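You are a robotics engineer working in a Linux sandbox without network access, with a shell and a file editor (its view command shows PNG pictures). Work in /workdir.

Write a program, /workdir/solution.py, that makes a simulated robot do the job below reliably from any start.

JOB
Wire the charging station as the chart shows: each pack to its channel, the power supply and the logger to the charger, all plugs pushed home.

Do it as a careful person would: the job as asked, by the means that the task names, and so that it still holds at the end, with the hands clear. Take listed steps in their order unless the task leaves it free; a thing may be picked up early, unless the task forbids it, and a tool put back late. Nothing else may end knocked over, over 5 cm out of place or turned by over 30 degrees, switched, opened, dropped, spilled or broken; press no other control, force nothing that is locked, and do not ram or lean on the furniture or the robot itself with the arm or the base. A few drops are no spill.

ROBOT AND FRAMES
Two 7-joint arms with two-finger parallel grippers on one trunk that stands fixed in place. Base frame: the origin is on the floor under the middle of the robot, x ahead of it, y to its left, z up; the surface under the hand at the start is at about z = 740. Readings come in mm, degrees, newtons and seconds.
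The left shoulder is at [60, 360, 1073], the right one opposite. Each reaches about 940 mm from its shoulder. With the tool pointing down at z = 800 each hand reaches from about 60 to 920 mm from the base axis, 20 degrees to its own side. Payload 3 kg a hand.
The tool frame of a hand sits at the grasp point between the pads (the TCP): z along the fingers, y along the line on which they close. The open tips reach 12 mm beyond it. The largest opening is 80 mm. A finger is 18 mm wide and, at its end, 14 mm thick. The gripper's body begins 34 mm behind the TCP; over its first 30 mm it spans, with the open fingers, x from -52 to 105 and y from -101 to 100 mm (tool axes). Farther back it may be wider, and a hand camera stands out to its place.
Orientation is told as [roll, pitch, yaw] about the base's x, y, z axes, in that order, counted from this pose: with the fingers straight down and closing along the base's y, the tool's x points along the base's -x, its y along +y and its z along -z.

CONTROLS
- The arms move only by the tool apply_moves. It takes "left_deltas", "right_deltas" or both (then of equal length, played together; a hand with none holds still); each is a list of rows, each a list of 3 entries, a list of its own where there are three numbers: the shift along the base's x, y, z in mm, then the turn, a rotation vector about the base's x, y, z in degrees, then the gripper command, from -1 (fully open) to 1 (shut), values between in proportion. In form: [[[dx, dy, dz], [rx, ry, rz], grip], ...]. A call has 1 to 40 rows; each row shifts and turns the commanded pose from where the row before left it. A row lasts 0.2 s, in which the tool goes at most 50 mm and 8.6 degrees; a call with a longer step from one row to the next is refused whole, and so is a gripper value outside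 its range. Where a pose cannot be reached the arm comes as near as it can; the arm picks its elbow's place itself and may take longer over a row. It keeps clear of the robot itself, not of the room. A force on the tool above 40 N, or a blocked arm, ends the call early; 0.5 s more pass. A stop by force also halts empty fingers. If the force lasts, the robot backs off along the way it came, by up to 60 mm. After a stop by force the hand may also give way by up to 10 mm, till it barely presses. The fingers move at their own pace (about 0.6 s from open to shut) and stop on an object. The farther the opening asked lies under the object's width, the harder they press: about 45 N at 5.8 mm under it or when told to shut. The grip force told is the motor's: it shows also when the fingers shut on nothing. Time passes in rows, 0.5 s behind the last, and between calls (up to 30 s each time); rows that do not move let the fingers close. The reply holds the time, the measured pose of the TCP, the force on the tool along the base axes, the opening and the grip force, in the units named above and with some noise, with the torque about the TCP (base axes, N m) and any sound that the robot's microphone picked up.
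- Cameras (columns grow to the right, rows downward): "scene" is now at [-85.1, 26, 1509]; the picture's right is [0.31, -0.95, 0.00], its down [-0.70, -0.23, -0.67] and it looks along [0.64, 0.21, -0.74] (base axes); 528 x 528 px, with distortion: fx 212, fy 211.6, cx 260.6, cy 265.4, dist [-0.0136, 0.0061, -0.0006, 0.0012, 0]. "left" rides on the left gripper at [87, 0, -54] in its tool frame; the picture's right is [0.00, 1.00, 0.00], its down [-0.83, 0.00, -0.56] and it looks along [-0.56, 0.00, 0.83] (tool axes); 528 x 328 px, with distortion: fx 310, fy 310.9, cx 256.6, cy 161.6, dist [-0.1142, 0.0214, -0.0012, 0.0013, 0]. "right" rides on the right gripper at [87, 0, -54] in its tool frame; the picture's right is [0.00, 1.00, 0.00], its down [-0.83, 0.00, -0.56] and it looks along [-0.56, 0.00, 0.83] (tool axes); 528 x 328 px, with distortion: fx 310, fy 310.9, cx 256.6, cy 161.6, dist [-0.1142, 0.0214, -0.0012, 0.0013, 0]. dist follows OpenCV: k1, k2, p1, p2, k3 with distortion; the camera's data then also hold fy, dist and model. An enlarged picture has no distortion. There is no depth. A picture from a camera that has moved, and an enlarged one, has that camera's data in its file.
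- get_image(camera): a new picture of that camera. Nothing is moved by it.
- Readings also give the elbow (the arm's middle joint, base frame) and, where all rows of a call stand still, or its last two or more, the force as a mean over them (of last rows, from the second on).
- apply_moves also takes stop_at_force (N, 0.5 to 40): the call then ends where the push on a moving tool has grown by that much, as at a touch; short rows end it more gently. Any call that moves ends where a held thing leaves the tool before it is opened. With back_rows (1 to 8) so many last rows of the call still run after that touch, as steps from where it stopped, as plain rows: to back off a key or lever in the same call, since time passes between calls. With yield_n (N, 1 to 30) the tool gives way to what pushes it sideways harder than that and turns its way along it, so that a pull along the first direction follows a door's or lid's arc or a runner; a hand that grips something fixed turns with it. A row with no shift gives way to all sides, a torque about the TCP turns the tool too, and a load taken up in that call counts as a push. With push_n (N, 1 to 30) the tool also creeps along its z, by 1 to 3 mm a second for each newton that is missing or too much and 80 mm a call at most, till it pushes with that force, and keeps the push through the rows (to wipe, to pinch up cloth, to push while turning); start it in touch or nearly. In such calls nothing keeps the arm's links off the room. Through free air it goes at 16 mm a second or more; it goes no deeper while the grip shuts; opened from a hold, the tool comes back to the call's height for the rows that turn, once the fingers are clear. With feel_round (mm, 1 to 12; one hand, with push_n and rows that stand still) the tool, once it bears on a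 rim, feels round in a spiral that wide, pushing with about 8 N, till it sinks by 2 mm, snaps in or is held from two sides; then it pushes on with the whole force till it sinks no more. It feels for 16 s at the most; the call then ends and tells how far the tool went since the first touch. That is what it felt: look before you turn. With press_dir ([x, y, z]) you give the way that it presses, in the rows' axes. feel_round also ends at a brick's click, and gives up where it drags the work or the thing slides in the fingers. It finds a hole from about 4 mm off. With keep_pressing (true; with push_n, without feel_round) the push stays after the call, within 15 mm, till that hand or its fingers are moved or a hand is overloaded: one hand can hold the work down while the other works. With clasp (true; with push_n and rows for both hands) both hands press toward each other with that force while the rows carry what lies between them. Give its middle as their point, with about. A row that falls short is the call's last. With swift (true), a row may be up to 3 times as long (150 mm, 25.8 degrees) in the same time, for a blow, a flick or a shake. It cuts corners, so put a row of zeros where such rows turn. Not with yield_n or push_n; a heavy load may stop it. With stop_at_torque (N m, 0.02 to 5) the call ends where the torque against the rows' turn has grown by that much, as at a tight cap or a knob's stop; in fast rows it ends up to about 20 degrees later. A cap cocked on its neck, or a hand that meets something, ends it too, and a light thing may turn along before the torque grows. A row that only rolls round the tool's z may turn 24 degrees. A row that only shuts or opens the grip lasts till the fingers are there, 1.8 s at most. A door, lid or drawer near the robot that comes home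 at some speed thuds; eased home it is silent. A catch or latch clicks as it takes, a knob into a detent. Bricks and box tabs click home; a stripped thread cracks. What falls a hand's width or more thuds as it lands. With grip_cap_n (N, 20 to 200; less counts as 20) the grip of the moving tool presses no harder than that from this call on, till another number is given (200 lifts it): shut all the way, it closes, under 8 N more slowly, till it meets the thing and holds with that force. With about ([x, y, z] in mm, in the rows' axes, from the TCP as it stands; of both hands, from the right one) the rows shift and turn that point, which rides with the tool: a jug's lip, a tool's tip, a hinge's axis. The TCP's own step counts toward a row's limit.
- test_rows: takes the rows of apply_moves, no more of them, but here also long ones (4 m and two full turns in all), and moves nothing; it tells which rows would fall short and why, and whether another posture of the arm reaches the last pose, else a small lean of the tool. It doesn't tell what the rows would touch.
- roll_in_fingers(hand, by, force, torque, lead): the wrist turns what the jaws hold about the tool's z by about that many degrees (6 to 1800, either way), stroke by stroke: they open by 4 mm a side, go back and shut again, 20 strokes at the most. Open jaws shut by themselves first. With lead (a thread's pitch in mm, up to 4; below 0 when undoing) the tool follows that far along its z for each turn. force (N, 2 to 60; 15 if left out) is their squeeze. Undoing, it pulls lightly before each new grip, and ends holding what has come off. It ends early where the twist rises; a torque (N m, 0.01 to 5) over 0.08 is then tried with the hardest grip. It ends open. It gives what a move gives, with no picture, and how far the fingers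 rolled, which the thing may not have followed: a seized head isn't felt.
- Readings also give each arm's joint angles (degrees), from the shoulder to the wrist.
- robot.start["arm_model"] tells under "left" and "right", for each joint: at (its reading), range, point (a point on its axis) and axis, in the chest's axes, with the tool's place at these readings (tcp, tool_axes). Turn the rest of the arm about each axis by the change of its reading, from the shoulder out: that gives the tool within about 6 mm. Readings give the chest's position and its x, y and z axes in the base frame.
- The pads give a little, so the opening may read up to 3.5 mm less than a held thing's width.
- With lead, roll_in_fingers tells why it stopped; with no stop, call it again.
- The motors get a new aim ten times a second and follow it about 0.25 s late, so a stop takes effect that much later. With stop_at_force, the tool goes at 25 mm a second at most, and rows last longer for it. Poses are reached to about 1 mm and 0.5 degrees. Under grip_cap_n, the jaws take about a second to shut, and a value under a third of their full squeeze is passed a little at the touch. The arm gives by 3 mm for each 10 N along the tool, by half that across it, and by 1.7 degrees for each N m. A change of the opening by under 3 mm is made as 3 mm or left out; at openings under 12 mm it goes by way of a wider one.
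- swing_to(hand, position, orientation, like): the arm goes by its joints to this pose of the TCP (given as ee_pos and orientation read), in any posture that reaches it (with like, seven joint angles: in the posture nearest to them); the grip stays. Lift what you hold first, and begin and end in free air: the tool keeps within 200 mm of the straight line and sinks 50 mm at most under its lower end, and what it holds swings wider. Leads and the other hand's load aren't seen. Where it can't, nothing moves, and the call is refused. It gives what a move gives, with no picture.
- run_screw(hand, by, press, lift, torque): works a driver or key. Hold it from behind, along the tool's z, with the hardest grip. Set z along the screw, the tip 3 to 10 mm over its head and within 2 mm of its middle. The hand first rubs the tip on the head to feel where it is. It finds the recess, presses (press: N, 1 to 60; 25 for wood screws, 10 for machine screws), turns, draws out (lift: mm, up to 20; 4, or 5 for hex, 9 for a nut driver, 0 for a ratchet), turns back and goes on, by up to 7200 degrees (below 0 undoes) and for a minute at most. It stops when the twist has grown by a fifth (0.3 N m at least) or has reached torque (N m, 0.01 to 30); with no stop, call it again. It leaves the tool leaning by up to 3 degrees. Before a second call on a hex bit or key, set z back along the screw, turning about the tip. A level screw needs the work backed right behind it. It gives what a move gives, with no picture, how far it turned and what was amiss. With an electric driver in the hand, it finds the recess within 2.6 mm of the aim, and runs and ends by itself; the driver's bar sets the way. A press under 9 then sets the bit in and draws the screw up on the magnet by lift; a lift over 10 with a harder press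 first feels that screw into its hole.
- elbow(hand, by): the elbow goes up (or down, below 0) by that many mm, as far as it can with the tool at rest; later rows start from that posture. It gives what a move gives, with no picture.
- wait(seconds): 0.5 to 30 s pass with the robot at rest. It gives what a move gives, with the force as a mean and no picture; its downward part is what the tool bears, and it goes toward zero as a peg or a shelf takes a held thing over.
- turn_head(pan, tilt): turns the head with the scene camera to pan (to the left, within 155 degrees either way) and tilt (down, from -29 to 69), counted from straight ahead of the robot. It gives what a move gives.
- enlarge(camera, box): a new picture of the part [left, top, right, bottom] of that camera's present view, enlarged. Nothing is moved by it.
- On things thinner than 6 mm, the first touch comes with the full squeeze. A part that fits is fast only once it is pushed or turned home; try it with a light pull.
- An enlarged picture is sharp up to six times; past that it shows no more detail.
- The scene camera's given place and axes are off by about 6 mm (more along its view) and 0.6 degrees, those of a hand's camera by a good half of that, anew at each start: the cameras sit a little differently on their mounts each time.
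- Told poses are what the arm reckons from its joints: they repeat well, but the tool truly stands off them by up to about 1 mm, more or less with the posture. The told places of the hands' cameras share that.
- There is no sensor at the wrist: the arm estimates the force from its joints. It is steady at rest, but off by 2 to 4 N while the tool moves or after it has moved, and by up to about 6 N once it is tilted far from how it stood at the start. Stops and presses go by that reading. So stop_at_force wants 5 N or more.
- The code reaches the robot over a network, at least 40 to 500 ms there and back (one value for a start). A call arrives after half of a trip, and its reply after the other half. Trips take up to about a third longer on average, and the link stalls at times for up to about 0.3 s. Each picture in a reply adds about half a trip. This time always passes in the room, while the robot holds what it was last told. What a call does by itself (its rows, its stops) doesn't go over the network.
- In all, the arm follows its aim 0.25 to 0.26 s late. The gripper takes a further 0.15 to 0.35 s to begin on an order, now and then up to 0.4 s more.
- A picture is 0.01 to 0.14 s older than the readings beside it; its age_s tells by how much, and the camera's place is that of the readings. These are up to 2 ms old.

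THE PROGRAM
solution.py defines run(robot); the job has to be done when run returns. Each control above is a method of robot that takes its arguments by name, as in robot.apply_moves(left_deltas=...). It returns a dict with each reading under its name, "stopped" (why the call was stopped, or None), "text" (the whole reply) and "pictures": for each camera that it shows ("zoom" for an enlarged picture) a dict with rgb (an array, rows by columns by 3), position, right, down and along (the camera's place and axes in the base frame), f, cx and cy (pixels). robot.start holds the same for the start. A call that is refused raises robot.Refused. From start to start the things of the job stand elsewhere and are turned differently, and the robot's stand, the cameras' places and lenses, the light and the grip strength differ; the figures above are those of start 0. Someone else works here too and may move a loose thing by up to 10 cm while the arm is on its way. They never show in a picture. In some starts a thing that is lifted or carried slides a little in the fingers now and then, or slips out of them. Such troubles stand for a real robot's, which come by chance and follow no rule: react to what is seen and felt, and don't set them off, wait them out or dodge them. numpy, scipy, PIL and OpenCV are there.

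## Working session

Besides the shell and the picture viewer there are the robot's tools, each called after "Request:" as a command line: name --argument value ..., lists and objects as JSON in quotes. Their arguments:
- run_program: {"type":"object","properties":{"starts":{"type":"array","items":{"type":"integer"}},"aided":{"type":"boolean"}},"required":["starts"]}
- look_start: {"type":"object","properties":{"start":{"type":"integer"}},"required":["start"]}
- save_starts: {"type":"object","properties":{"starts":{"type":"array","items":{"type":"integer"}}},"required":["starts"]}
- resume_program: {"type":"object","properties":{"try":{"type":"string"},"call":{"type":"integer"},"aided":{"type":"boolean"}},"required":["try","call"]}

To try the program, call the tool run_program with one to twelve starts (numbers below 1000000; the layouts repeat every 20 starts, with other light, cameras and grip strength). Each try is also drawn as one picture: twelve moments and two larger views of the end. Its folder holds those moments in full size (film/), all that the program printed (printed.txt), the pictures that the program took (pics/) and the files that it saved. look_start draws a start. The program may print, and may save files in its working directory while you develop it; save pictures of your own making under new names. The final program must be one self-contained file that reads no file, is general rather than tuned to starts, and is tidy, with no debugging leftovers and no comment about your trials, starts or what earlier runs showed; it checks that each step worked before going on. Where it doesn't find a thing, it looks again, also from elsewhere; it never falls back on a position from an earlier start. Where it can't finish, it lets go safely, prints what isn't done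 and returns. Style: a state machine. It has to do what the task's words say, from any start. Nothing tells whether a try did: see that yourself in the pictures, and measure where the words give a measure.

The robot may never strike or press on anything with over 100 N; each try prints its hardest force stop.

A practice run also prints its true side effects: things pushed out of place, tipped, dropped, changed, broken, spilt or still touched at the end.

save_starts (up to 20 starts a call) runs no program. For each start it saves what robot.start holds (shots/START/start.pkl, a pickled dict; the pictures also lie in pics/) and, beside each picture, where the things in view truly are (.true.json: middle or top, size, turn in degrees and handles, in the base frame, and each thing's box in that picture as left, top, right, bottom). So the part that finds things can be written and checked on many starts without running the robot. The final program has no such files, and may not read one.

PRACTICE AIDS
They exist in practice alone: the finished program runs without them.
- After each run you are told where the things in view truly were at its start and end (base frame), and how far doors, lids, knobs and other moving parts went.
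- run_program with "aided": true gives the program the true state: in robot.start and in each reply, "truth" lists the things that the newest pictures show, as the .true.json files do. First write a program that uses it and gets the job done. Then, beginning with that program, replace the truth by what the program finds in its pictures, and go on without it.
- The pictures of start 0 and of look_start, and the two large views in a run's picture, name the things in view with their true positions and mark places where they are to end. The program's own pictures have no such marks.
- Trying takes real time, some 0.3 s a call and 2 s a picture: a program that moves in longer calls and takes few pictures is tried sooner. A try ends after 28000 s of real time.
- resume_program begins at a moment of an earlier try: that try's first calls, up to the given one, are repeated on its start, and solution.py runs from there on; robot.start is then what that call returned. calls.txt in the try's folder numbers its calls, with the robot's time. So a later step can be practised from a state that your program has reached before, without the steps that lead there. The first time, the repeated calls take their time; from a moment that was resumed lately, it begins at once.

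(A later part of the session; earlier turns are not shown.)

```bash
cd /workdir && cat src/g_job.py
```

```text
# --------------------------------------------------------------------------
# The job
# --------------------------------------------------------------------------
class State(enum.Enum):
    FIND_STATION = enum.auto()
    READ_CHART = enum.auto()
    SURVEY = enum.auto()
    CHOOSE = enum.auto()
    CALIBRATE = enum.auto()
    APPROACH = enum.auto()
    TAKE = enum.auto()
    GAUGE = enum.auto()
    INSERT = enum.auto()
    RELEASE = enum.auto()
    LAY_DOWN = enum.auto()
    PINCH = enum.auto()
    PULL = enum.auto()
    DRAG = enum.auto()
    PRESS = enum.auto()
    RESEAT = enum.auto()
    UNPLUG = enum.auto()
    RECOVER = enum.auto()
    FINISH = enum.auto()
    DONE = enum.auto()


class Job:
    """The state machine: each state has a method of its name that returns the next state."""
    MOST_STEPS = 900
    TABLE_MAP = ((-380, 20), (-480, 450), 1.0)
    HEAD_POSES = ((20, 45), (-15, 45), (55, 45), (20, 25), (-50, 45), (20, 62))

    def __init__(self, robot):
        self.link = Link(robot)
        self.arms = [Arm(self.link, side) for side in PARKING]
        self.frame = self.mount = self.scene = self.pack_colours = self.table = self.grasp = None
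        self.partner = {}       # for each socket, the one that it is to be joined to
        self.plugs = [Plug(kind) for kind in sorted(SOCKET_KIND, reverse=True)]
        for first, second in zip(self.plugs[::2], self.plugs[1::2]):
            join(first, second)
        self.head_poses = iter(self.HEAD_POSES)
        self.pops = 0           # plugs heard to come out and not yet found
        self.fruitless_looks = 0
        self.setbacks_in_a_row = 0

    def run(self):
        state = State.FIND_STATION
        for step in itertools.count():
            if state is State.DONE:
                return
            if step > self.MOST_STEPS and state is State.CHOOSE or self.setbacks_in_a_row > 2 * MOST_TRIES:
                state = State.FINISH
            try:
                state = getattr(self, state.name.lower())()
            except (Setback, ValueError, LookupError) as setback:    # a step failed, or a picture made no sense
                print(f'{state.name}: {setback}')
                self.setbacks_in_a_row += 1
                state = State.RECOVER

    # ---- getting to know the place ----

    def find_station(self):
        for arm in self.arms:
            arm.park()
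        self.scene = self.link.picture('scene')
        places = grid(range(400, 1050, 14), range(-600, 700, 14), range(-12, 13, 4))
        frame, scores = search_station(self.scene, places, [(3, 3, 0.8)])
        if scores.max(1).min() > 0.25:
            self.frame, self.mount = frame, None
            views = self.scene_tiles()
            for view in views:
                frame, _ = search_station(view, np.r_[frame.pos[:2], frame.yaw] + grid(*[range(-30, 31, 3)] * 2, [0]), [])
            self.frame, self.mount, sightings = fit_station(views, frame, HEAD_MOUNT_SPREAD)
            self.pack_colours = read_packs([view.seen_from(self.frame, self.mount) for view in views])
            if len({k for _, k, _ in sightings}) >= 8 and self.pack_colours:
                for arm in self.arms:
                    arm.frame = self.frame
                return State.READ_CHART
        return self.look_elsewhere('the station')

    def read_chart(self):
        """Take the wiring from the chart, once two pictures of it agree."""
        scene = self.scene.seen_from(self.frame, self.mount)
        readings = []
        for radius in (270, 310, 240, 350):
            view = self.link.picture('scene', scene.box_round(np.mean(CHART_CORNERS, 0), radius))
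            colours = read_chart(view.seen_from(self.frame, self.mount))
            readings.append(colours)
            if colours and readings.count(colours) == 2:
                packs = [PACKS[self.pack_colours.index(colour)] for colour in colours]
                for device, port in [*zip(packs, CHANNELS), (SUPPLY, DC_IN), (LOGGER, LOG)]:
                    self.partner.update({device: port, port: device})
                print('The chart gives channels 1 to 4 to:', ', '.join(colours))
                return State.CALIBRATE
        return self.look_elsewhere('the chart')

    def look_elsewhere(self, missing):
        pan, tilt = next(self.head_poses, (None, None))
        if pan is None:
            print(f'Could not make out {missing}.')
            return State.FINISH
        self.link.call('turn_head', pan=pan, tilt=tilt)
        return State.FIND_STATION

    def scene_tiles(self):
        scene = self.scene.seen_from(self.frame, self.mount)
        return [self.link.picture('scene', scene.box_round(np.array([-150.0, y, 0]), 255)) for y in (200, -200)]

    def sight_pads(self, arm, outward):
        """The corners of a hand's pads in its own camera, at several openings and over changing ground."""
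        sightings = []
        for n, (y, opening) in enumerate(zip((230, 205, 180, 140, 110, 270, 300, 330), itertools.cycle((64, 20, 42)))):
            arm.opening = opening
            arm.move(Pose([-200, outward * y, 75], turn()))
            width = arm.grip(opening)
            view = self.link.picture(arm.side, [84, 216, 444, 328])
            corners = [find_pad(view.seen_from(arm.told_pose), side, width) for side in (-1, 1)]
            sightings += [(view, arm.told_pose, *corner) for corner in corners if corner]
            pads = agreeing_pads(sightings)
            if pads and n >= 2:
                return pads
        raise Setback('the finger pads were not found')

    def calibrate(self):
        """Find where the hand's camera sits, from its own finger pads, and where the sockets are for this arm."""
        arm = self.grasp.arm if self.grasp else next(arm for arm in self.arms if arm.mount is None)
        outward = 1 if arm.side == 'left' else -1
        pads = self.sight_pads(arm, outward)
        frame, mount, _ = fit_station([], arm.frame, HAND_MOUNT_SPREAD, pads)
        arm.opening = 80
        views = []
        for x, y, z in ((-70, 195, 100), (-42, 250, 82), (-42, 90, 82), (-42, -70, 82), (-42, -230, 82)):
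            pose = Pose([x, outward * y, z], turn(0, -TILT))
            if arm.reach(pose) < 5:
                break
            arm.move(pose)
            views.append(self.link.picture(arm.side))
            if len(views) == 1:
                around = np.r_[frame.pos[:2], frame.yaw] + grid(range(-45, 46, 3), range(-45, 46, 3), [0])
                arm.frame, _ = search_station(views[0].seen_from(BASE, mount), around, [(0.75, 0.75, 0)])
        frame, mount, sightings = fit_station(views, arm.frame, HAND_MOUNT_SPREAD, pads)
        if len(sightings) < 2 * len(views) + 1 or norm(frame.pos - self.frame.pos) > 50:
            arm.frame = self.frame
            raise Setback('the sockets were not found')
        arm.frame, arm.mount = frame, mount
        if self.grasp:
            return State.APPROACH
        arm.park()
        return State.SURVEY if all(arm.mount for arm in self.arms) else State.CALIBRATE

    # ---- deciding ----

    def survey(self):
        """Look the table over: with the head's camera, or from a hand if that showed nothing to do."""
        for arm in self.arms:
            arm.park()
        viewpoint = self.fruitless_looks % 4
        if viewpoint < 2:
            self.table = TableMap([view.seen_from(self.frame, self.mount) for view in self.scene_tiles()], *self.TABLE_MAP)
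        else:
            arm = self.arms[viewpoint - 2]
            arm.move(Pose([-220, 130 if arm.side == 'left' else -130, 300], turn(0, 10)))
            self.table = TableMap([arm.look()], *self.TABLE_MAP, bulky=self.table.bulky)
            arm.park()
        for plug in self.plugs:
            if plug.socket is not None and not plug.firm and len(plug.tries) >= MOST_PRESSES:
                self.count_as_loose(plug)
        for kind in PLUG_SIZE:
            match_plugs(self.table, [plug for plug in self.plugs if plug.kind == kind])
        sort_layers(self.table, self.plugs)
        raise_cords(self.table, self.plugs)
        pops = self.link.heard('pop')
        self.pops += pops
        for plug in self.plugs:
            plug.firm = plug.socket is not None and (not self.pops or plug.firm and not pops)
        return State.CHOOSE

    def choose(self):
        """Pick the next plug: one that may have come out, a misplaced one, a loose one, or one to press once more."""
        seated = [plug for plug in self.plugs if plug.socket is not None]
        doubtful = [plug for plug in seated if not plug.firm]
        wrong = misplaced(self.plugs, self.partner)
        unpressed = [plug for plug in seated if not plug.pressed and len(plug.tries) < MOST_PRESSES]
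        if doubtful:
            self.grasp = self.seated_grasp(max(doubtful, key=lambda plug: plug.doubt), Way.PRESS)
        elif wrong:
            self.grasp = self.seated_grasp(min(wrong, key=lambda plug: len(plug.tries) - (plug.socket in CHANNELS)), Way.UNPLUG)
        elif len(seated) < len(self.plugs):
            self.pops = 0
            self.grasp = self.make_room() or plan_next(self.table, self.plugs, self.partner, self.arms)
        elif unpressed:
            self.grasp = self.seated_grasp(max(unpressed, key=lambda plug: plug.socket), Way.PRESS)
        else:
            return State.FINISH
        if self.grasp is None:
            self.fruitless_looks += 1
            return State.SURVEY if self.fruitless_looks < 5 else State.FINISH
        self.fruitless_looks = 0
        self.grasp.plug.tries.append(self.grasp)
        for arm in self.arms:
            if arm is not self.grasp.arm:
                arm.park()
        return State.APPROACH if self.grasp.arm.mount else State.CALIBRATE

    def make_room(self):
        """For a plug that resists all tries, take out the seated plug that is most in its way."""
        for plug in self.plugs:
            if plug.socket is None and plug.pose and (len(plug.tries) >= PATIENCE or self.fruitless_looks > 3):
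                nearest = most_in_the_way(self.plugs, plug)
                if nearest:
                    plug.tries, plug.made_room_for, nearest.made_room_for = [], None, plug
                    return self.seated_grasp(nearest, Way.UNPLUG)
        return None

    def count_as_loose(self, plug):
        self.pops = max(self.pops + self.link.heard('pop') - 1, 0)
        plug.socket, plug.firm, plug.handled, plug.tries = None, False, True, []

    def seated_grasp(self, plug, way):
        pose = plug.pose @ Pose([-11, 0, 6], turn(0, -TILT))
        neighbour = np.sort(abs(SOCKET_Y - SOCKET_Y[plug.socket]))[1]
        grasp = Grasp(plug, way, 0, pose, min(neighbour - FINGER, PLUG_SIZE[plug.kind][3] + 18))
        grasp.arm = max(self.arms, key=lambda arm: min(arm.reach(pose), 40) + (not arm.parked))
        return grasp

    # ---- taking a plug ----

    def approach(self):
        """Hover over the plug and see, from two sides, how it lies now."""
        grasp, arm, plug = self.grasp, self.grasp.arm, self.grasp.plug
        arm.opening = grasp.opening
        hover = grasp.pose.shifted([0, 0, HOVER_Z - grasp.pose.pos[2]])
        if plug.socket is not None:
            arm.move(arm.above(HOVER_Z), hover)
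            return State.PRESS if grasp.way is Way.PRESS else State.UNPLUG
        x, y, _ = grasp.pose.pos
        area = (x - 65, x + 65), (y - 65, y + 65), 0.4
        high, maps = Pose([x, y, TURNING_Z], hover.axes), []
        if grasp.way is not Way.PULL:
            asides = [Pose(high.pos, turn(grasp.pose.yaw + angle, -8)) for angle in (-42, 42)]
            aside = max(asides, key=lambda pose: min(arm.reach(pose), 20) - 0.1 * abs(pose.yaw))
            arm.play(arm.rows([arm.within_reach(aside)], 45))
            maps.append(TableMap([arm.look()], *area))
        arm.move(high, hover)
        maps.append(TableMap([arm.look()], *area))
        if grasp.way is Way.PULL:
            shift = maps[0].centre_on_cord(plug.kind, grasp.pose.shifted(-grasp.across * grasp.pose.axes[:, 1]))
            if shift is None:
                raise Setback(f'the cord of the {plug.kind} plug is not where it was')
            grasp.pose = grasp.pose.shifted(shift)
            return State.PINCH
        pose = locate_plug(maps, plug.kind, plug.pose, self.table.camera.pos - plug.pose.pos)
        if pose is None:
            raise Setback(f'the {plug.kind} plug is not where it was')
        grasp.follow(pose)
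        return State.DRAG if grasp.way is Way.DRAG else State.TAKE

    def part_cords(self, level):
        """Come down to a level beside the grasp with shut fingers, and push the raised cords out of the way."""
        grasp, arm = self.grasp, self.grasp.arm
        low = with_tips_at(grasp.pose, level)
        entry = low.shifted(grasp.entry)
        arm.grip(0)
        if arm.feel(entry.shifted([0, 0, HOVER_Z - 10 - low.pos[2]]), entry, entry, low, force=8):
            raise Setback('the fingers did not get down between the cords')
        arm.grip(grasp.opening)

    def note_handling(self):
        """A lead that is moved may drag at any plug, so all of them are to be pressed once more."""
        for plug in self.plugs:
            plug.pressed = False
        self.grasp.plug.handled = self.grasp.plug.mate.handled = True

    def check_down(self):
        """Make sure that the fingers got down to the lead."""
        self.note_handling()
        if self.grasp.arm.pose.pos[2] > self.grasp.pose.pos[2] + 5:
            raise Setback(f'something is in the way of the {self.grasp.plug.kind} plug')

    def shut_on(self, least, most):
        """Shut the fingers, and make sure that they hold one thing of such a width."""
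        self.check_down()
        if not least < self.grasp.arm.grip(0) < most + 1.2:
            raise Setback(f'the fingers did not get a clean hold of the {self.grasp.plug.kind} lead')

    def take(self):
        grasp, arm, plug = self.grasp, self.grasp.arm, self.grasp.plug
        if grasp.entry is not None:
            self.part_cords(plug.sweep_z)
        over = grasp.pose.shifted([0, 0, min(arm.pose.pos[2] - grasp.pose.pos[2], 45)])
        if arm.feel(over, *(grasp.pose.shifted([0, 0, z]) for z in (4, 3, 2, 1, 0)), force=8):
            arm.play(arm.rows([arm.pose.shifted([0, 0, 0.8])], 1))
        grasp.hold = grasp.hold.shifted((grasp.pose.pos - arm.pose.pos)[2] * grasp.pose.axes[2])
        self.shut_on(4.5 if grasp.crowded else 1, PLUG_SIZE[plug.kind][3])
        if grasp.slide is not None:
            self.draw(arm.pose.shifted(grasp.slide + [0, 0, 4]))
        return State.GAUGE if grasp.way is Way.PLUG_IN and self.holds_squarely() else State.LAY_DOWN

    def draw(self, end):
        """Draw what the hand holds along the table, gently; ease off where a cord of a seated plug comes taut."""
        arm = self.grasp.arm
        arm.play(arm.rows([arm.pose.shifted([0, 0, 3])], 2))
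        start = arm.above(end.pos[2])
        if arm.feel(start, end, force=6, step=1.6):
            back = start.pos - arm.pose.pos
            arm.play(arm.rows([arm.pose.shifted(back * 18 / max(norm(back), 18))], 5))

    def check_hold(self):
        if self.grasp.arm.reading('width') < 1:
            raise Setback(f'the {self.grasp.plug.kind} plug slipped out')

    def holds_squarely(self):
        return -2.6 < self.grasp.arm.reading('width') - PLUG_SIZE[self.grasp.plug.kind][3] < 0.6

    def carry(self, pose):
        """Lift the plug, clear of the station, and bring the hand to a pose; along the sockets if a cord may be caught."""
        arm = self.grasp.arm
        lifted = arm.above(CARRY_Z)
        path = [arm.above(CARRY_Z - 20), lifted.shifted([min(SLACK_X - lifted.pos[0], 0), 0, 0])]
        if self.grasp.crowded:
            self.grasp.crowded = False
            detour = [Pose([SLACK_X - 10, y, HOVER_Z], turn(pose.yaw)) for y in (lifted.pos[1], pose.pos[1])]
            path += [point for point in detour if arm.reach(point) > 0]
        arm.move(*path, pose, step=22)
        self.check_hold()

    # ---- plugging it in ----

    def gauge(self):
        """See how the plug sits in the fingers. Black and white show best against the bare table."""
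        grasp, arm, plug = self.grasp, self.grasp.arm, self.grasp.plug
        if plug.kind == 'yellow':
            self.carry(Pose([SLACK_X, SOCKET_Y[plug.goal], CARRY_Z], turn(0, -grasp.hold.pitch)))
        else:
            self.carry(Pose([-125, np.clip(SOCKET_Y[plug.goal], -240, 240), CARRY_Z], turn()))
        view = self.link.picture(arm.side, [185, 208, 335, 328]).seen_from(arm.told_pose, arm.mount)
        grasp.hold, outline = gauge_plug(view, plug.kind, grasp.hold)
        finger_gap = PLUG_SIZE[plug.kind][1] - grasp.hold.inverse()([9, 0, -FINGER_TIP])[0]
        fit = (outline > LEAST_OUTLINE[plug.kind] and self.holds_squarely() and finger_gap > 1
               and 4 < grasp.hold.pitch < 35 and arm.reach(self.seat_pose()) > 0)
        return State.INSERT if fit else State.LAY_DOWN

    def seat_pose(self):
        """The hand's pose when the plug that it holds is home."""
        hold, plug = self.grasp.hold, self.grasp.plug
        tilt = np.clip(hold.pitch, 10, 30)
        seat = seated_pose(plug.goal)
        nose = [PLUG_SIZE[plug.kind][2] - 2, 0, 0]
        return Pose(seat(nose) - turn(0, -tilt) @ hold(nose), turn(0, -tilt))

    def insert(self):
        arm, plug = self.grasp.arm, self.grasp.plug
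        seat = self.seat_pose()
        _, shoulder, tip, _ = PLUG_SIZE[plug.kind]
        before = seat.shifted([shoulder - tip - 5, 0, 0])
        arm.move(before.shifted([-20, 0, 16]), before.shifted([-8, 0, 0]), before, step=14)
        self.check_hold()
        if self.push_home(seat):
            return State.RELEASE
        arm.move(arm.pose.shifted([-18, 0, 0]), step=4)
        self.grasp.misses += 1
        return State.GAUGE if self.grasp.misses < 2 else State.LAY_DOWN

    def push_home(self, seat):
        """Push straight; if the plug bears on the rim, feel for the hole. True once it has snapped in."""
        arm = self.grasp.arm
        self.link.heard('snap')
        arm.feel(seat.shifted([-6, 0, 0]), seat.shifted([20, 0, 0]), force=24, step=1.3)
        if self.link.heard('snap'):
            return True
        self.check_hold()
        if arm.pose.pos[0] < seat.pos[0] - 4.5:
            arm.play(arm.rows([], 1) * 10, push_n=28, press_dir=arm.frame.axes[:, 0].tolist(), feel_round=4)
            if self.link.heard('snap'):
                return True
        self.check_hold()
        if arm.pose.pos[0] > seat.pos[0] - 6:
            arm.feel(arm.pose.shifted([30, 0, 0]), force=32, step=1.0)
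        return self.link.heard('snap')

    def release(self):
        arm, plug = self.grasp.arm, self.grasp.plug
        arm.grip(PLUG_SIZE[plug.kind][3] + 8)
        plug.socket, plug.pose, plug.tries = plug.goal, seated_pose(plug.goal), []
        only_pressed, plug.firm, plug.pressed = plug.firm, True, True
        self.setbacks_in_a_row = 0
        arm.move(arm.pose.shifted([-2, 0, 25]), arm.above(HOVER_Z).shifted([-4, 0, 0]))
        return State.CHOOSE if only_pressed and not all(other.pressed for other in self.plugs) else State.SURVEY

    def straddle(self):
        """Lower the open fingers round a seated plug. It may sit askew, so that a finger lands on it."""
        grasp, arm = self.grasp, self.grasp.arm
        for across in (0, 3, -3, 8, -8):
            pose = grasp.pose.shifted([0, across, 0])
            arm.move(pose.shifted([0, 0, 19]), step=12)
            arm.feel(pose, force=6, step=2.5)
            if arm.pose.pos[2] < pose.pos[2] + 2:
                if across:
                    arm.feel(grasp.pose, force=8, step=2)
                return
            arm.move(arm.above(pose.pos[2] + 19), step=12)
        raise Setback(f'the fingers did not get round the seated {grasp.plug.kind} plug')

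    def press(self):
        """Push a plug home once more. One that may have come out has to snap in to be trusted."""
        arm, plug = self.grasp.arm, self.grasp.plug
        self.straddle()
        arm.grip(0)
        if self.holds_squarely():
            self.link.heard('snap')
            start = arm.pose
            arm.feel(start.shifted([24, 0, 0]), force=26, step=1.0)
            if plug.firm and arm.pose.pos[0] > start.pos[0] + 1.3 and plug.reseats < MOST_RESEATS:
                return State.RESEAT
            if plug.firm or self.link.heard('snap'):
                self.pops = max(self.pops - (not plug.firm), 0)
                return State.RELEASE
            self.pops += self.link.heard('pop')
            seat = arm.pose
            arm.move(seat.shifted([-8, 0, 0]), step=2)
            was_home = self.link.heard('pop')
            if was_home and self.push_home(seat):
                return State.RELEASE
            self.pops += was_home
        elif arm.reading('width') > 6:
            raise Setback(f'the fingers did not get a clean hold of a {plug.kind} plug')
        self.count_as_loose(plug)
        if not self.holds_squarely():
            raise Setback(f'a {plug.kind} plug has come out')
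        return State.GAUGE

    def draw_out(self):
        arm, plug = self.grasp.arm, self.grasp.plug
        self.pops += self.link.heard('pop')
        arm.move(arm.pose.shifted([-22, 0, 0]), step=2)
        self.link.heard('pop')
        plug.socket, plug.firm = None, False

    def reseat(self):
        """A plug that gave way to the press had been dragged at and may be wedged askew: plug it in afresh."""
        self.grasp.plug.reseats += 1
        self.note_handling()
        self.draw_out()
        return State.GAUGE

    def unplug(self):
        self.straddle()
        self.shut_on(4.5, PLUG_SIZE[self.grasp.plug.kind][3])
        self.draw_out()
        return State.LAY_DOWN

    # ---- making a plug easier to take ----

    def lay_down(self):
        """Lay the plug down in the open. One that is held on its side is tipped out of the fingers, to roll over."""
        grasp, arm, plug = self.grasp, self.grasp.arm, self.grasp.plug
        if grasp.end is None:
            plug.pose = arm.pose @ grasp.hold
            _, spot = find_spot(Obstacles(self.table, self.plugs, plug), plug, arm, self.arms)
            grasp.end = Pose(spot, np.eye(3)) @ grasp.hold.inverse()
        end = Pose(grasp.end.pos, turn(grasp.end.yaw, np.clip(grasp.end.pitch, -24, 10)))
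        end = end.shifted([0, 0, max(tip_drop(end.pitch) - end.pos[2], 0) + 1.5])
        self.carry(end.shifted([0, 0, CARRY_Z - end.pos[2]]))
        width = arm.reading('width')
        if plug.kind != 'black' and abs(width - PLUG_HEIGHT) < 1.6:
            arm.feel(Pose([*end.pos[:2], 42], turn(end.yaw, 0, 30 * (-1) ** len(plug.tries))), force=8)
            arm.grip(width + 24)
        else:
            arm.feel(end, force=8)
            arm.grip(width + 10)
        plug.pose = Pose([*end(grasp.hold.pos)[:2], PLUG_HEIGHT / 2], turn((end @ grasp.hold).yaw))
        return State.SURVEY

    def pinch(self):
        """Take the cord behind a plug."""
        grasp, arm = self.grasp, self.grasp.arm
        low = grasp.pose.shifted([0, 0, 5])
        if grasp.entry is not None:
            self.part_cords(SWEEP_Z)
        arm.feel(low.shifted([0, 0, min(arm.pose.pos[2] - low.pos[2], 40)]), low, force=8)
        arm.feel(grasp.pose.shifted([0, 0, -5]), force=6, step=1)
        self.shut_on(1, 4 * CORD_RADIUS)
        return State.PULL

    def pull(self):
        grasp, arm, plug = self.grasp, self.grasp.arm, self.grasp.plug
        self.draw(grasp.end.shifted([0, 0, 8]))
        plug.pose = plug.pose.shifted((arm.pose.pos - grasp.pose.pos) * [1, 1, 0])
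        arm.grip(32)
        return State.SURVEY

    def drag(self):
        grasp, arm, plug = self.grasp, self.grasp.arm, self.grasp.plug
        if grasp.entry is not None:
            self.part_cords(plug.sweep_z)
        else:
            arm.feel(grasp.pose.shifted([0, 0, 5]), force=8)
        arm.feel(grasp.pose.shifted([0, 0, -8]), force=6, step=1)
        self.check_down()
        start = arm.pose
        arm.play(arm.rows([start.shifted(grasp.slide)], 2.5), push_n=7, press_dir=[0, 0, -1])
        plug.pose = plug.pose.shifted((arm.pose.pos - start.pos) * [0.8, 0.8, 0])
        return State.SURVEY

    # ---- trouble, and the end ----

    def let_go(self):
        """Set down whatever a hand holds, open it and bring both hands clear."""
        for arm in self.arms:
            if arm.opening == 0 and arm.reading('width') > 1 and arm.pose.pos[2] > 25:
                back = arm.pose.shifted([min(-60 - arm.pose.pos[0], 0), 0, 0])
                arm.feel(back, force=15)
                arm.feel(arm.pose.shifted([0, 0, 19 - arm.pose.pos[2]]), force=8)
            if arm.opening == 0:
                arm.grip(max(arm.reading('width') + 10, 24))
            arm.park()

    def recover(self):
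        self.let_go()
        return State.SURVEY if self.partner else State.FIND_STATION

    def finish(self):
        try:
            self.let_go()
        except Setback as setback:
            print(f'The hands could not be parked: {setback}')
        home = {plug.socket for plug in set(self.plugs) - set(misplaced(self.plugs, self.partner)) if plug.firm}
        empty = [SOCKET_NAMES[k] for k in range(len(SOCKET_Y)) if k not in home]
        print('Not done: the right plug is not home in ' + ', '.join(empty) if empty else 'All twelve plugs are home.')
        return State.DONE


def run(robot):
    Job(robot).run()
```

```bash
cd /workdir && cat src/e_plan.py
```

```text
# --------------------------------------------------------------------------
# Planning
# --------------------------------------------------------------------------
class Grasp:
    """A way to take a plug: the hand's pose on it, the opening, and where the hand is to take it."""

    def __init__(self, plug, way, cost, pose, opening, end=None):
        self.plug, self.way, self.pose, self.opening, self.end = plug, way, pose, opening, end
        self.arm = None
        self.hold = pose.inverse() @ plug.pose      # the plug in the hand's frame
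        self.across = 0.0                           # how far the hand is set beside a cord
        self.entry = None                           # offset at which the shut fingers come down between raised cords
        self.slide = None                           # the way to draw the plug out before lifting it
        self.crowded = False                        # raised cords may cling to the fingers
        self.misses = 0                             # pushes that did not bring the plug home
        self.cost = cost + sum(1 + 6 * self.likeness(old) for old in plug.tries if old.way is way)

    def follow(self, pose):
        """Carry the grasp over to where the plug turns out to be, without tilting the hand too far."""
        hand = pose @ self.plug.pose.inverse() @ self.pose
        pitch = np.clip(hand.pitch, min(self.pose.pitch, -21), 8)
        rise = max(tip_drop(pitch) + 1 - hand.pos[2], 0)
        self.pose, self.plug.pose = Pose(hand.pos + [0, 0, rise], turn(hand.yaw, pitch)), pose
        self.hold = Pose([0, 0, -rise], turn(0, hand.pitch - pitch)) @ self.hold

    def likeness(self, other):
        return np.exp(-(norm(self.pose.pos - other.pose.pos) / 14) ** 2 - ((self.opening - other.opening) / 6) ** 2
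                      - (wrap(self.pose.yaw - other.pose.yaw) / 25) ** 2)


def tip_drop(tilt):
    """How far the lowest edge of the fingers lies under the grasp point."""
    return FINGER_TIP * np.cos(np.radians(tilt)) + 9 * np.sin(np.radians(abs(tilt)))


def with_tips_at(pose, z):
    return pose.shifted([0, 0, z + tip_drop(pose.pitch) - pose.pos[2]])


ENTRIES = grid((0, -12, 12, -24, 24), range(-30, 31, 2), [0])


def find_entry(obstacles, pose, opening, raised):
    """Where shut fingers can come down between raised cords, to push them aside: (cost, offset)."""
    x, y, z, play = obstacles.cords_around(pose, raised)
    lean = (z - SWEEP_Z) * np.tan(np.radians(-pose.pitch))

    def gaps(offsets, half_width):
        ahead = x - offsets[:, :1]
        return np.maximum(np.maximum(ahead, -ahead - lean) - 9, abs(y - offsets[:, 1:2]) - half_width) - CORD_RADIUS

    pushed = gaps(ENTRIES[:1] * 0, opening / 2 + FINGER)[0] < 0
    gap = gaps(ENTRIES, FINGER).min(1, initial=99)
    bending = (0.6 * norm(ENTRIES) + opening / 2) / (play[pushed].min(initial=999) + 8)
    costs = (1.5 + 0.03 * norm(ENTRIES) + 0.04 * abs(ENTRIES[:, 0]) + 0.5 * np.maximum(6 - gap, 0) + 3 * bending
             + 3 * ramp(z[pushed].min(initial=99) - SWEEP_Z, 6, 0) + 99 * ((gap < -1) | (bending > 1)))
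    low = with_tips_at(pose, SWEEP_Z)
    for n in np.argsort(costs)[:12]:
        offset = turn(pose.yaw) @ ENTRIES[n]
        if costs[n] < 99 and all(obstacles.clearance(low.shifted(share * offset), 0)[0] == 0 for share in (1, 0.5)):
            return costs[n], offset
    return np.inf, None


def body_grasps(obstacles, plug, way):
    """Grasps on the plug's body with their costs.

    Fingertips may stand on cords, but none may come between them; cords above the plug can be pushed aside first.
    """
    width = PLUG_SIZE[plug.kind][3]
    if way is Way.PLUG_IN:
        options = grid((0, -8, 8, -16, 16, -24, 24), (TILT, 21, 10), (-8, -11), (6, 3, 10), (0, -2.5, 2.5))
    else:
        options = grid((0, -15, 15, -30, 30, 180, 165, 195), (5, TILT, 24), (-5, -11, 1, 7), (6, 3, 10), [0])
    x, y, z = plug.pose.inverse()(obstacles.cords[obstacles.own > 30]).T
    overhung = (((x > 0) & (x < 23) & (abs(y) < width / 2 + 4) & (z > 4)).any()
                or obstacles.loose[obstacles.cells(plug.pose(grid((5, 11, 17), (-6, 0, 6), [0])))].max() > PLUG_HEIGHT + 1)
    others = obstacles.own > 14
    raised = others & (obstacles.cords[:, 2] > SWEEP_Z + 0.5)
    vain_sweeps = sum(old.entry is not None and norm(old.pose.pos - plug.pose.pos) < 50 for old in plug.tries)
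    grasps = []
    for (askew, tilt, along, slack, across), sweep in itertools.product(options, (False, True)):
        skew = np.radians(abs(wrap(2 * askew) / 2))
        opening = round(width / np.cos(skew) + 18 * np.tan(skew) + 2 * (slack + abs(across)))
        pose = Pose([*plug.pose([along, across, 0])[:2], tip_drop(tilt) + 1.0], turn(wrap(plug.pose.yaw + askew), -tilt))
        y, z, play = obstacles.cords_beside(pose, others & ~(raised & sweep))
        beyond = abs(y) - opening / 2
        nearest_raised, nearest = beyond[z > 6].min(initial=99), beyond.min(initial=99)
        least_play = play[(z > 6) & (beyond < FINGER + 1)].min(initial=999)
        if nearest_raised < 2 or least_play < 25 or abs(pose.yaw) > 125:
            continue
        rise, graze = obstacles.clearance(pose, opening)
        rise = max(rise, 3.3 * (nearest < FINGER + 2))
        highest = 5.3 - 9 * np.sin(np.radians(tilt)) - 1 if plug.kind == 'black' else 4.2
        if rise > highest:
            continue
        entry_cost, entry = find_entry(obstacles, pose, opening, raised) if sweep else (0, None)
        cost = (2 * rise / highest + 0.25 * graze + np.interp(nearest_raised, (2, 7, 14, 22), (8, 4, 2.5, 0))
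                + 4 * ramp(least_play, 70, 25) + ramp(nearest, 21, 16) + 14 * skew ** 2 + 0.2 * abs(slack - 6)
                + 0.15 * abs(across) + 0.08 * abs(tilt - options[0, 1]) + 0.12 * abs(along - options[0, 2])
                + 2 * bool(plug.beneath) + entry_cost + 7 * sweep * min(vain_sweeps, 2))
        if cost < np.inf:
            grasp = Grasp(plug, way, cost, pose.shifted([0, 0, rise]), opening)
            square = Pose(plug.pose([along, 0, grasp.pose.pos[2] - PLUG_HEIGHT / 2]),
                          turn(plug.pose.yaw + 180 * round(askew / 180), -tilt))
            grasp.hold, grasp.entry = square.inverse() @ plug.pose, entry
            grasp.crowded = sweep or overhung or nearest_raised < 22
            if overhung and along < 0:
                grasp.slide = -32 * plug.pose.axes[:, 0]
            grasps.append(grasp)
    return grasps


def spot_costs(obstacles, plug, places):
    """How bad each place would be for this plug to lie in."""
    x, y = places[..., 0], places[..., 1]
    return (np.interp(obstacles.room[obstacles.cells(places)], (0, 12, 20, 34), (16, 12, 4, 0))
            + 0.15 * np.maximum(x + 75, 0) + 0.05 * np.maximum(-190 - x, 0) + 0.2 * np.maximum(abs(y) - 335, 0)
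            + 0.006 * abs(y - SOCKET_Y[plug.goal]) + 0.01 * norm(places - plug.pose.pos)
            + 0.03 * np.maximum(norm(places - plug.mate.tail) - 220, 0))


def best_pull(obstacles, plug, i):
    """The best way to draw a plug into the open by point i of its cord: (cost, shift of the hand)."""
    cord = plug.cord
    ahead = cord[i - 2] - cord[i + 2]
    heading = np.degrees(np.arctan2(ahead[1], ahead[0]))
    pulls = np.array([length * turn(direction)[:, 0] for length in (40, 60, 80, 105)
                      for direction in (heading + 180, heading + 155, heading + 205, 180, 150, 210, 115, 245)])
    chain = np.repeat(np.vstack([cord[i::-max(2, i // 8)], plug.pose.pos])[None], len(pulls), 0)
    links = norm(np.diff(chain[0], axis=0))
    raised = obstacles.cords[(obstacles.cords[:, 2] > 9) & (obstacles.play < 999), :2]
    gaps, shares = np.full(len(pulls), 99.0), np.linspace(0.125, 1, 8)
    for share in shares:
        chain[:, 0] = cord[i] + share * pulls
        for n, link in enumerate(links):
            toward = chain[:, n + 1] - chain[:, n]
            chain[:, n + 1] = chain[:, n] + toward * (link / norm(toward))[:, None]
        gaps = np.minimum(gaps, norm(chain[:, :1, :2] - raised).min(1, initial=99) + np.maximum(25 - share * norm(pulls), 0))
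    nose, (x, y, _) = chain[:, -1] - chain[:, -2], chain[:, 0].T
    strain = norm(chain[:, 0] - plug.mate.tail) - (CORD_LENGTH - STRIDE * i - 30)
    costs = (spot_costs(obstacles, plug, chain[:, -1]) + 2 * np.arctan2(nose[:, 1], nose[:, 0]) ** 2 + 7 * ramp(gaps, 14, 3)
             + 0.2 * np.maximum(TABLE_FRONT + 40 - x, 0) + 0.3 * np.maximum(x + 70, 0) + 0.2 * np.maximum(abs(y) - 350, 0)
             + np.maximum(strain, 0) * (0.1 if plug.mate.socket is None else 1))
    for end in obstacles.loops:
        hooked = norm((cord[i] + shares[:, None, None] * pulls)[..., None, :2] - end.cord[:, :2]).min((0, 2)) < 18
        spanned = norm(chain[:, 0] - end.tail) + norm(chain[:, 0] - end.mate.tail)
        costs += 0.3 * hooked * np.maximum(spanned - (CORD_LENGTH - 68), 0)
    return costs.min(), pulls[costs.argmin()]


def cord_grasps(obstacles, plug):
    """Grasps on the cord behind the plug, each with the pull that brings the plug into the open."""
    cord, grasps = plug.cord, []
    for i in range(2, min(len(cord) - 3, 62), 2):
        if cord[i, 2] > 9:
            continue
        ahead = cord[i - 2] - cord[i + 2]
        heading = np.degrees(np.arctan2(ahead[1], ahead[0]))
        pull_cost, pull = best_pull(obstacles, plug, i)
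        for askew, tilt, (opening, across) in itertools.product(
                (0, -15, 15), (0, 12), ((13, 0), (12, -3), (12, 3), (26, -8), (26, 8))):
            axes = turn(wrap(2 * (heading + askew)) / 2, -tilt)
            opening += round(0.3 * abs(askew))
            pose = Pose([*cord[i, :2], tip_drop(tilt) + 0.4] + across * axes[:, 1], axes)
            others = abs(obstacles.own - STRIDE * i) > 24
            y, z, play = obstacles.cords_beside(pose, others)
            beyond, low = abs(y) - opening / 2, z < SWEEP_Z + 0.5
            along = low & (beyond < -2.5)
            overlap = FINGER + CORD_RADIUS - beyond[low & ~along].min(initial=99)
            if overlap > 2.5 or (play[along] < 999).any():
                continue
            rise, graze = obstacles.clearance(pose, opening)
            cost = (7 + 0.6 * pull_cost + 0.25 * graze + np.interp(overlap, (-5, 0, 2.5), (0, 2, 6)) + 3 * along.any()
                    + 0.05 * abs(askew) + 0.05 * tilt + 0.3 * abs(across) + 0.012 * STRIDE * i + 99 * rise)
            entry = None
            if (beyond[~low] < FINGER + 4).any():
                entry_cost, entry = find_entry(obstacles, pose, opening, others & (obstacles.cords[:, 2] > SWEEP_Z + 0.5))
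                cost += entry_cost + 3
            if cost < 40:
                end = Pose(pose.pos + pull, turn(pose.yaw - np.clip(pose.yaw / 2, -15, 15), -tilt))
                grasps.append(Grasp(plug, Way.PULL, cost, pose, opening, end))
                grasps[-1].entry, grasps[-1].across = entry, across
    return grasps


def drags(obstacles, plug):
    """Ways to draw a plug into the open under the shut fingertips, where there is no room to take it."""
    raised = (obstacles.own > 14) & (obstacles.cords[:, 2] > SWEEP_Z + 0.5)
    grasps = []
    for yaw, across, direction, length in grid((0, -12, 12), (0, -7, 7), (180, 155, 205, 125, 235, 95, 265), (60, 36)):
        axes, way = turn(yaw, -TILT), turn(direction)[:, 0]
        pose = Pose(plug.pose([-4, 0, PLUG_HEIGHT / 2]) - 4 * way - axes @ [-9, across, -FINGER_TIP], axes)
        path = [pose.shifted(share * length * way + [0, 0, 1]) for share in np.linspace(0, 1, 4)]
        if any(obstacles.clearance(point, 0)[0] > 0 for point in path):
            continue
        beside = [obstacles.cords_beside(point, raised) for point in path]
        plays = [play[abs(y) < FINGER + 4].min(initial=np.inf) for y, _, play in beside]
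        entry_cost, entry = find_entry(obstacles, pose, 0, raised) if plays[0] < np.inf else (0, None)
        cost = (12 + 0.5 * spot_costs(obstacles, plug, plug.pose.pos + 0.8 * length * way) + 0.05 * abs(yaw) + 0.2 * abs(across)
                + entry_cost + sum(np.interp(plays, (25, 70, 999, 1000), (20, 2, 1, 0))) + 4 * bool(plug.beneath))
        if cost < np.inf:
            grasps.append(Grasp(plug, Way.DRAG, cost, pose, 0, path[-1]))
            grasps[-1].entry, grasps[-1].slide = entry, length * way
    return grasps


def choose_arm(grasps, arms, goal_of):
    """The cheapest of the grasps that an arm can reach, both on the table and at its goal."""
    best = None
    for grasp in sorted(grasps, key=lambda grasp: grasp.cost):
        if best and grasp.cost > best.cost:
            break
        poses = (grasp.pose, goal_of(grasp))
        margin, arm = max(((min(arm.reach(pose) for pose in poses), arm) for arm in arms), key=lambda pair: pair[0])
        grasp.cost += 0.04 * max(35 - margin, 0)
        if margin > 5 and (best is None or grasp.cost < best.cost):
            grasp.arm, best = arm, grasp
    return best


def find_spot(obstacles, plug, arm, arms):
    """The best place within this arm's reach to lay a plug down for the next grasp: (cost, place)."""
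    spots = grid(range(-210, -59, 10), range(-340, 341, 10), [PLUG_HEIGHT / 2])
    costs = spot_costs(obstacles, plug, spots)
    for n in np.flatnonzero(costs < costs.min() + 10) if obstacles.lying else ():
        cord = likely_cord(Pose(spots[n], np.eye(3)), plug.mate.pose)[:30]
        costs[n] += 10 * ramp(min(gap_to(cord, other) for other in obstacles.lying), 40, 15)
    upright = Pose([-8, 0, 9], turn(0, -TILT))
    inserter = max(arms, key=lambda other: other.reach(seated_pose(plug.goal) @ upright))
    n = next((n for n in np.argsort(costs) if min(a.reach(upright.shifted(spots[n])) for a in (arm, inserter)) > 30), 0)
    return costs[n], spots[n]


def plan_grasp(table, plugs, plug, arms):
    """The best way to bring this plug nearer to its socket, or None."""
    obstacles = Obstacles(table, plugs, plug)
    if not plug.seen:
        return choose_arm(cord_grasps(obstacles, plug), arms, lambda grasp: grasp.end)
    seat = seated_pose(plug.goal)
    plans = [choose_arm(body_grasps(obstacles, plug, Way.PLUG_IN), arms, lambda grasp: seat @ grasp.hold.inverse())]
    if plans[0] is None or plans[0].cost > 7:
        shifts = body_grasps(obstacles, plug, Way.SHIFT)
        for arm in arms:
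            cost, spot = find_spot(obstacles, plug, arm, arms)
            options = [copy.copy(grasp) for grasp in shifts]
            for grasp in options:
                backward = grasp.hold.axes[0, 0] < 0
                grasp.end = Pose(spot, turn(np.copysign(70, plug.pose.yaw) * backward)) @ grasp.hold.inverse()
                grasp.cost += 7 + 0.6 * cost + 4 * backward
            plans.append(choose_arm(options, [arm], lambda grasp: grasp.end))
        plans.append(choose_arm(cord_grasps(obstacles, plug) + drags(obstacles, plug), arms, lambda grasp: grasp.end))
    return min(filter(None, plans), key=lambda plan: plan.cost, default=None)


def likely_cord(first, second):
    """Roughly how the cord will come to lie between two plugs at these poses."""
    tails = np.array([pose([-25, 0, 0]) for pose in (first, second)]) * [1, 1, 0]
    span = tails[0] - tails[1]
    side = np.array([0, np.copysign(1, span[1]), 0])
    back = np.cross(span, [0, 0, 1]) * -side[1] / max(norm(span), 1) - [1, 0, 0]
    back /= norm(back)
    bend = tails.mean(0) + back * np.sqrt(max((0.46 * CORD_LENGTH) ** 2 - (norm(span) / 2) ** 2, 900))
    across = np.cross([0, 0, 1], back) * -side[1]
    s = np.linspace(0, 1, 30)[:, None]
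    legs = [(1 - s) ** 3 * tail + 3 * s * (1 - s) ** 2 * (tail - 65 * pose.axes[:, 0])
            + 3 * s ** 2 * (1 - s) * (bend + 40 * sign * across) + s ** 3 * bend
            for tail, pose, sign in zip(tails, (first, second), (1, -1))]
    for leg, pose in zip(legs, (first, second)):
        leg[:, 2] = hanging_height(pose, norm(leg - leg[0]))
    return np.vstack([legs[0], legs[1][::-1]])


def gap_to(cord, plug):
    """Distance from a plug's body to a cord, as seen from above."""
    return norm(cord[:, None, :2] - plug.pose(grid((-15, -5, 5), [0], [0]))[:, :2]).min()


def most_in_the_way(plugs, plug):
    """The seated plug whose cord comes nearest to a loose plug, or None.

    Where taking one out has not helped, it is another's turn, and nearness to the last grasp counts too.
    """
    in_vain = [other for other in plugs if other.made_room_for is plug]
    places = [grasp.pose.pos for grasp in plug.tries[-1:] if in_vain]
    gaps = {}
    for other in plugs:
        if other.socket is not None:
            cord = np.vstack([other.pose.pos, other.cord[:40]])
            gap = min([gap_to(cord, plug)] + [norm((cord - place)[:, :2]).min() for place in places])
            if gap < 35:
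                gaps[other] = gap + 35 * (other in in_vain)
    return min(gaps, key=gaps.get, default=None)


def burial(cord, plug):
    """How much a raised cord along these points hinders the grasp of a plug.

    It is hard to push aside close to the sockets, and far from them, where it comes down to the table.
    """
    x = plug.pose.pos[0]
    gap = gap_to(cord, plug) - 16 * ramp(x, -60, -30)
    return np.interp(x, (-160, -120, -65, -35), (6.5, 3.5, 3.5, 8)) * np.interp(gap, (8, 20, 32, 48), (1, 0.7, 0.2, 0))


def side_of(plug):
    """1 for the left end of a lead, -1 for the right one: so plugged in, the cord has no loop."""
    if not plug.whole:
        return np.copysign(1, plug.mate.pose.inverse()(plug.pose.pos)[1] - plug.pose.inverse()(plug.mate.pose.pos)[1])
    steps = np.diff(np.vstack([plug.pose.pos, plug.cord[2:-2:2], plug.mate.pose.pos]), axis=0)
    return np.copysign(1, wrap(np.diff(np.degrees(np.arctan2(steps[:, 1], steps[:, 0])))).sum())


def future_cord(lead, goals, moved):
    """The cord from a lead's first end to its second, once these plugs were plugged in."""
    if lead[0].whole and not moved:
        return lead[0].cord
    return likely_cord(*(seated_pose(goals[end]) if end in moved else end.pose for end in lead))


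def swing(plug, goals):
    """How much a loose mate swings round and creeps forward when this plug goes to its socket."""
    ahead, aside, _ = abs(socket_place(goals[plug]) - plug.pose.pos)
    return ramp(aside, 70, 170) + 0.3 * ramp(ahead, 60, 130)


def parting(lead, other, goals):
    """How hard two leads would pull at each other if they were linked, from 0 to 1."""
    return ramp(abs(sum(SOCKET_Y[goals[a]] - SOCKET_Y[goals[b]] for a, b in zip(lead, other))) / 2, 150, 320)


def own_cost(order, goals):
    """Cost of plugging in the loose ends of one lead in this order."""
    if len(order) < 2:
        return 0
    first, second = order
    apart = (SOCKET_Y[goals[first]] - second.pose.pos[1]) * side_of(first)
    return (9 * ramp(apart, 25, -15) + 0.02 * max(apart - 200, 0) + 3 * swing(first, goals) * ramp(second.pose.pos[0], -130, -60)
            + burial(likely_cord(seated_pose(goals[first]), second.pose)[:20], second))


def move_cost(plug, lead, goals, moved, cord):
    """What another lead adds to the cost of plugging in a plug, once these of its ends were moved and it lies along cord."""
    socket_y = SOCKET_Y[goals[plug]]
    loose = [end for end in lead if end.socket is None and end not in moved]
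    if moved:
        crossed = plug.cord is not None and norm(cord[:, None, :2] - plug.cord[:, :2]).min() < 8
        hindrance = burial(cord, plug)
    else:
        crossed = max(plug.under[end] for end in lead)
        hindrance = max(7 * bool(plug.beneath & set(lead)), burial(cord, plug) * (0.3 if len(loose) == 2 else 1))
    hindrance += sum(5 * ramp(norm(end.pose.pos - plug.pose.pos), 38, 22) for end in loose)
    travel = 0.5 + 0.5 * ramp(abs(socket_y - plug.pose.pos[1]), 20, 200)
    first, last = sorted(((plug.pose.pos[1] + plug.mate.pose.pos[1]) / 2, (socket_y + SOCKET_Y[goals[plug.mate]]) / 2))
    ploughed = ramp(min(last, cord[:, 1].max()) - max(first, cord[:, 1].min()), -20, 60)
    return (hindrance + crossed * travel * (0.5 + 3.5 * len(loose) + 6 * parting((plug, plug.mate), lead, goals))
            + 1.2 * ploughed * len(loose) + 1.2 * (len(loose) == 1))


def pair_costs(pair, goals):
    """A function that tells what two leads cost each other when their loose ends are plugged in in some order.

    A lead that is moved stays under the other as often as it was; any new crossing has it on top.
    What is left over in crossings of both kinds links the two leads.
    """
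    @functools.lru_cache(None)
    def cord(k, moved):
        return future_cord(pair[k], goals, moved)

    @functools.lru_cache(None)
    def step(plug, k, moved):
        return move_cost(plug, pair[k], goals, moved, cord(k, moved))

    @functools.lru_cache(None)
    def crossing_sum(*moved):
        return crossings(cord(0, moved[0]), cord(1, moved[1])).sum()

    def cost(order):
        under = [pair[0][0].threading[pair[1][0]], -pair[1][0].threading[pair[0][0]]]
        moved, total = [frozenset(), frozenset()], 0
        for plug in order:
            other = int(plug in pair[0])
            total += step(plug, other, moved[other])
            if plug.mate.socket is None and not moved[1 - other]:
                total += 4 * swing(plug, goals) * sum(ramp(norm(end.pose.pos - plug.mate.pose.pos), 55, 28)
                                                      for end in set(pair[other]) - moved[other] if end.socket is None)
            moved[1 - other] |= {plug}
            under[other] = crossing_sum(*moved) - under[1 - other]
        links = (abs(under[0]) + abs(under[1]) - abs(sum(under))) / 2
        return total + links * (7 + 25 * parting(*pair, goals))

    return cost


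def share_sockets(leads, partner):
    """All ways to give the leads their sockets, the left end to the left one: (cost, goal of each plug)."""
    fresh = [(a, b) if side_of(a) > 0 else (b, a) for a, b in leads if a.socket is None and b.socket is None]
    settled = {}
    for end in itertools.chain(*leads):
        if end.socket is not None:
            settled.update({end: end.socket, end.mate: partner[end.socket]})
    free = [pair for pair in partner.items() if pair[0] < pair[1] and pair[0] not in settled.values()]
    for share in itertools.permutations(free, len(fresh)):
        if all(lead[0].kind == SOCKET_KIND[pair[0]] for lead, pair in zip(fresh, share)):
            goals = dict(zip(itertools.chain(*fresh), itertools.chain(*share)))
            cost = sum(0.6 * ((end.pose.pos[1] - SOCKET_Y[goal]) / 100) ** 2 for end, goal in goals.items())
            yield cost, {**settled, **goals}


def order_tables(leads, loose, goals):
    """For each lead and each two leads: the numbers of their loose ends, and the cost of each order of these."""
    groups = [(lead, lambda order: own_cost(order, goals)) for lead in leads]
    groups += [(a + b, pair_costs((a, b), goals)) for a, b in itertools.combinations(leads, 2)]
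    for plugs, cost in groups:
        ends = [end for end in plugs if end in loose]
        if ends:
            table = np.zeros((len(ends),) * len(ends))
            for order in itertools.permutations(range(len(ends))):
                table[order] = cost([ends[n] for n in order])
            yield [loose.index(end) for end in ends], table


def improve_order(tables, order):
    """Swap stretches of an order, all but its first plug, for as long as that helps: (cost, order)."""
    count = len(order)
    cuts = itertools.combinations(range(1, count + 1), 3)
    swaps = np.array([range(count)] + [np.r_[:i, j:k, i:j, k:count] for i, j, k in cuts])
    while True:
        turns = np.argsort(order[swaps])
        costs = sum(table[tuple(np.argsort(turns[:, ends]).T)] for ends, table in tables)
        if costs.min() > costs[0] - 1e-6:
            return costs[0], order
        order = order[swaps[costs.argmin()]]


def rank_plugs(leads, partner):
    """Search the orders of plugging in, for the one that tangles and buries least.

    Returns, for each loose plug, the cost of the whole job when it goes next, and the goals for that case.
    """
    loose = [end for lead in leads for end in lead if end.socket is None]
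    options, best = {}, (np.inf, np.arange(len(loose)))
    shares = sorted(share_sockets(leads, partner), key=lambda share: share[0])
    for cost, goals in [share for share in shares if share[0] < shares[0][0] + 8]:
        tables = list(order_tables(leads, loose, goals))
        for attempt, first in itertools.product(range(3), range(len(loose))):
            rest = best[1] if attempt == 2 else np.random.default_rng(attempt).permutation(len(loose))
            total, order = improve_order(tables, np.r_[first, rest[rest != first]])
            best = min(best, (cost + total, order), key=lambda found: found[0])
            if cost + total < options.get(first, [np.inf])[0]:
                options[first] = cost + total, loose[first], goals
    return sorted(options.values(), key=lambda option: option[0])


def plan_next(table, plugs, partner, arms):
    """The grasp that serves the whole job best, or None."""
    leads = [(a, b) for a, b in itertools.combinations(plugs, 2) if a.mate is b and a.pose and b.pose]
    least, best = np.inf, None
    for total, plug, goals in rank_plugs(leads, partner):
        plug.goal = goals[plug]
        total += 1.2 * len(plug.tries) + 6 * (not plug.seen) + 15 * plug.waiting
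        if total < least and plug.cord is not None and len(plug.tries) < MOST_TRIES:
            grasp = plan_grasp(table, plugs, plug, arms)
            if grasp and total + 0.3 * grasp.cost < least:
                least, best = total + 0.3 * grasp.cost, grasp
    return best


def misplaced(plugs, partner):
    """The seated plugs that join, or are bound to join, sockets that do not belong together."""
    owner = {plug.socket: plug for plug in plugs if plug.socket is not None}
    return [plug for socket, plug in owner.items()
            if plug.mate.socket not in (None, partner[socket]) or owner.get(partner[socket], plug.mate) is not plug.mate]
```

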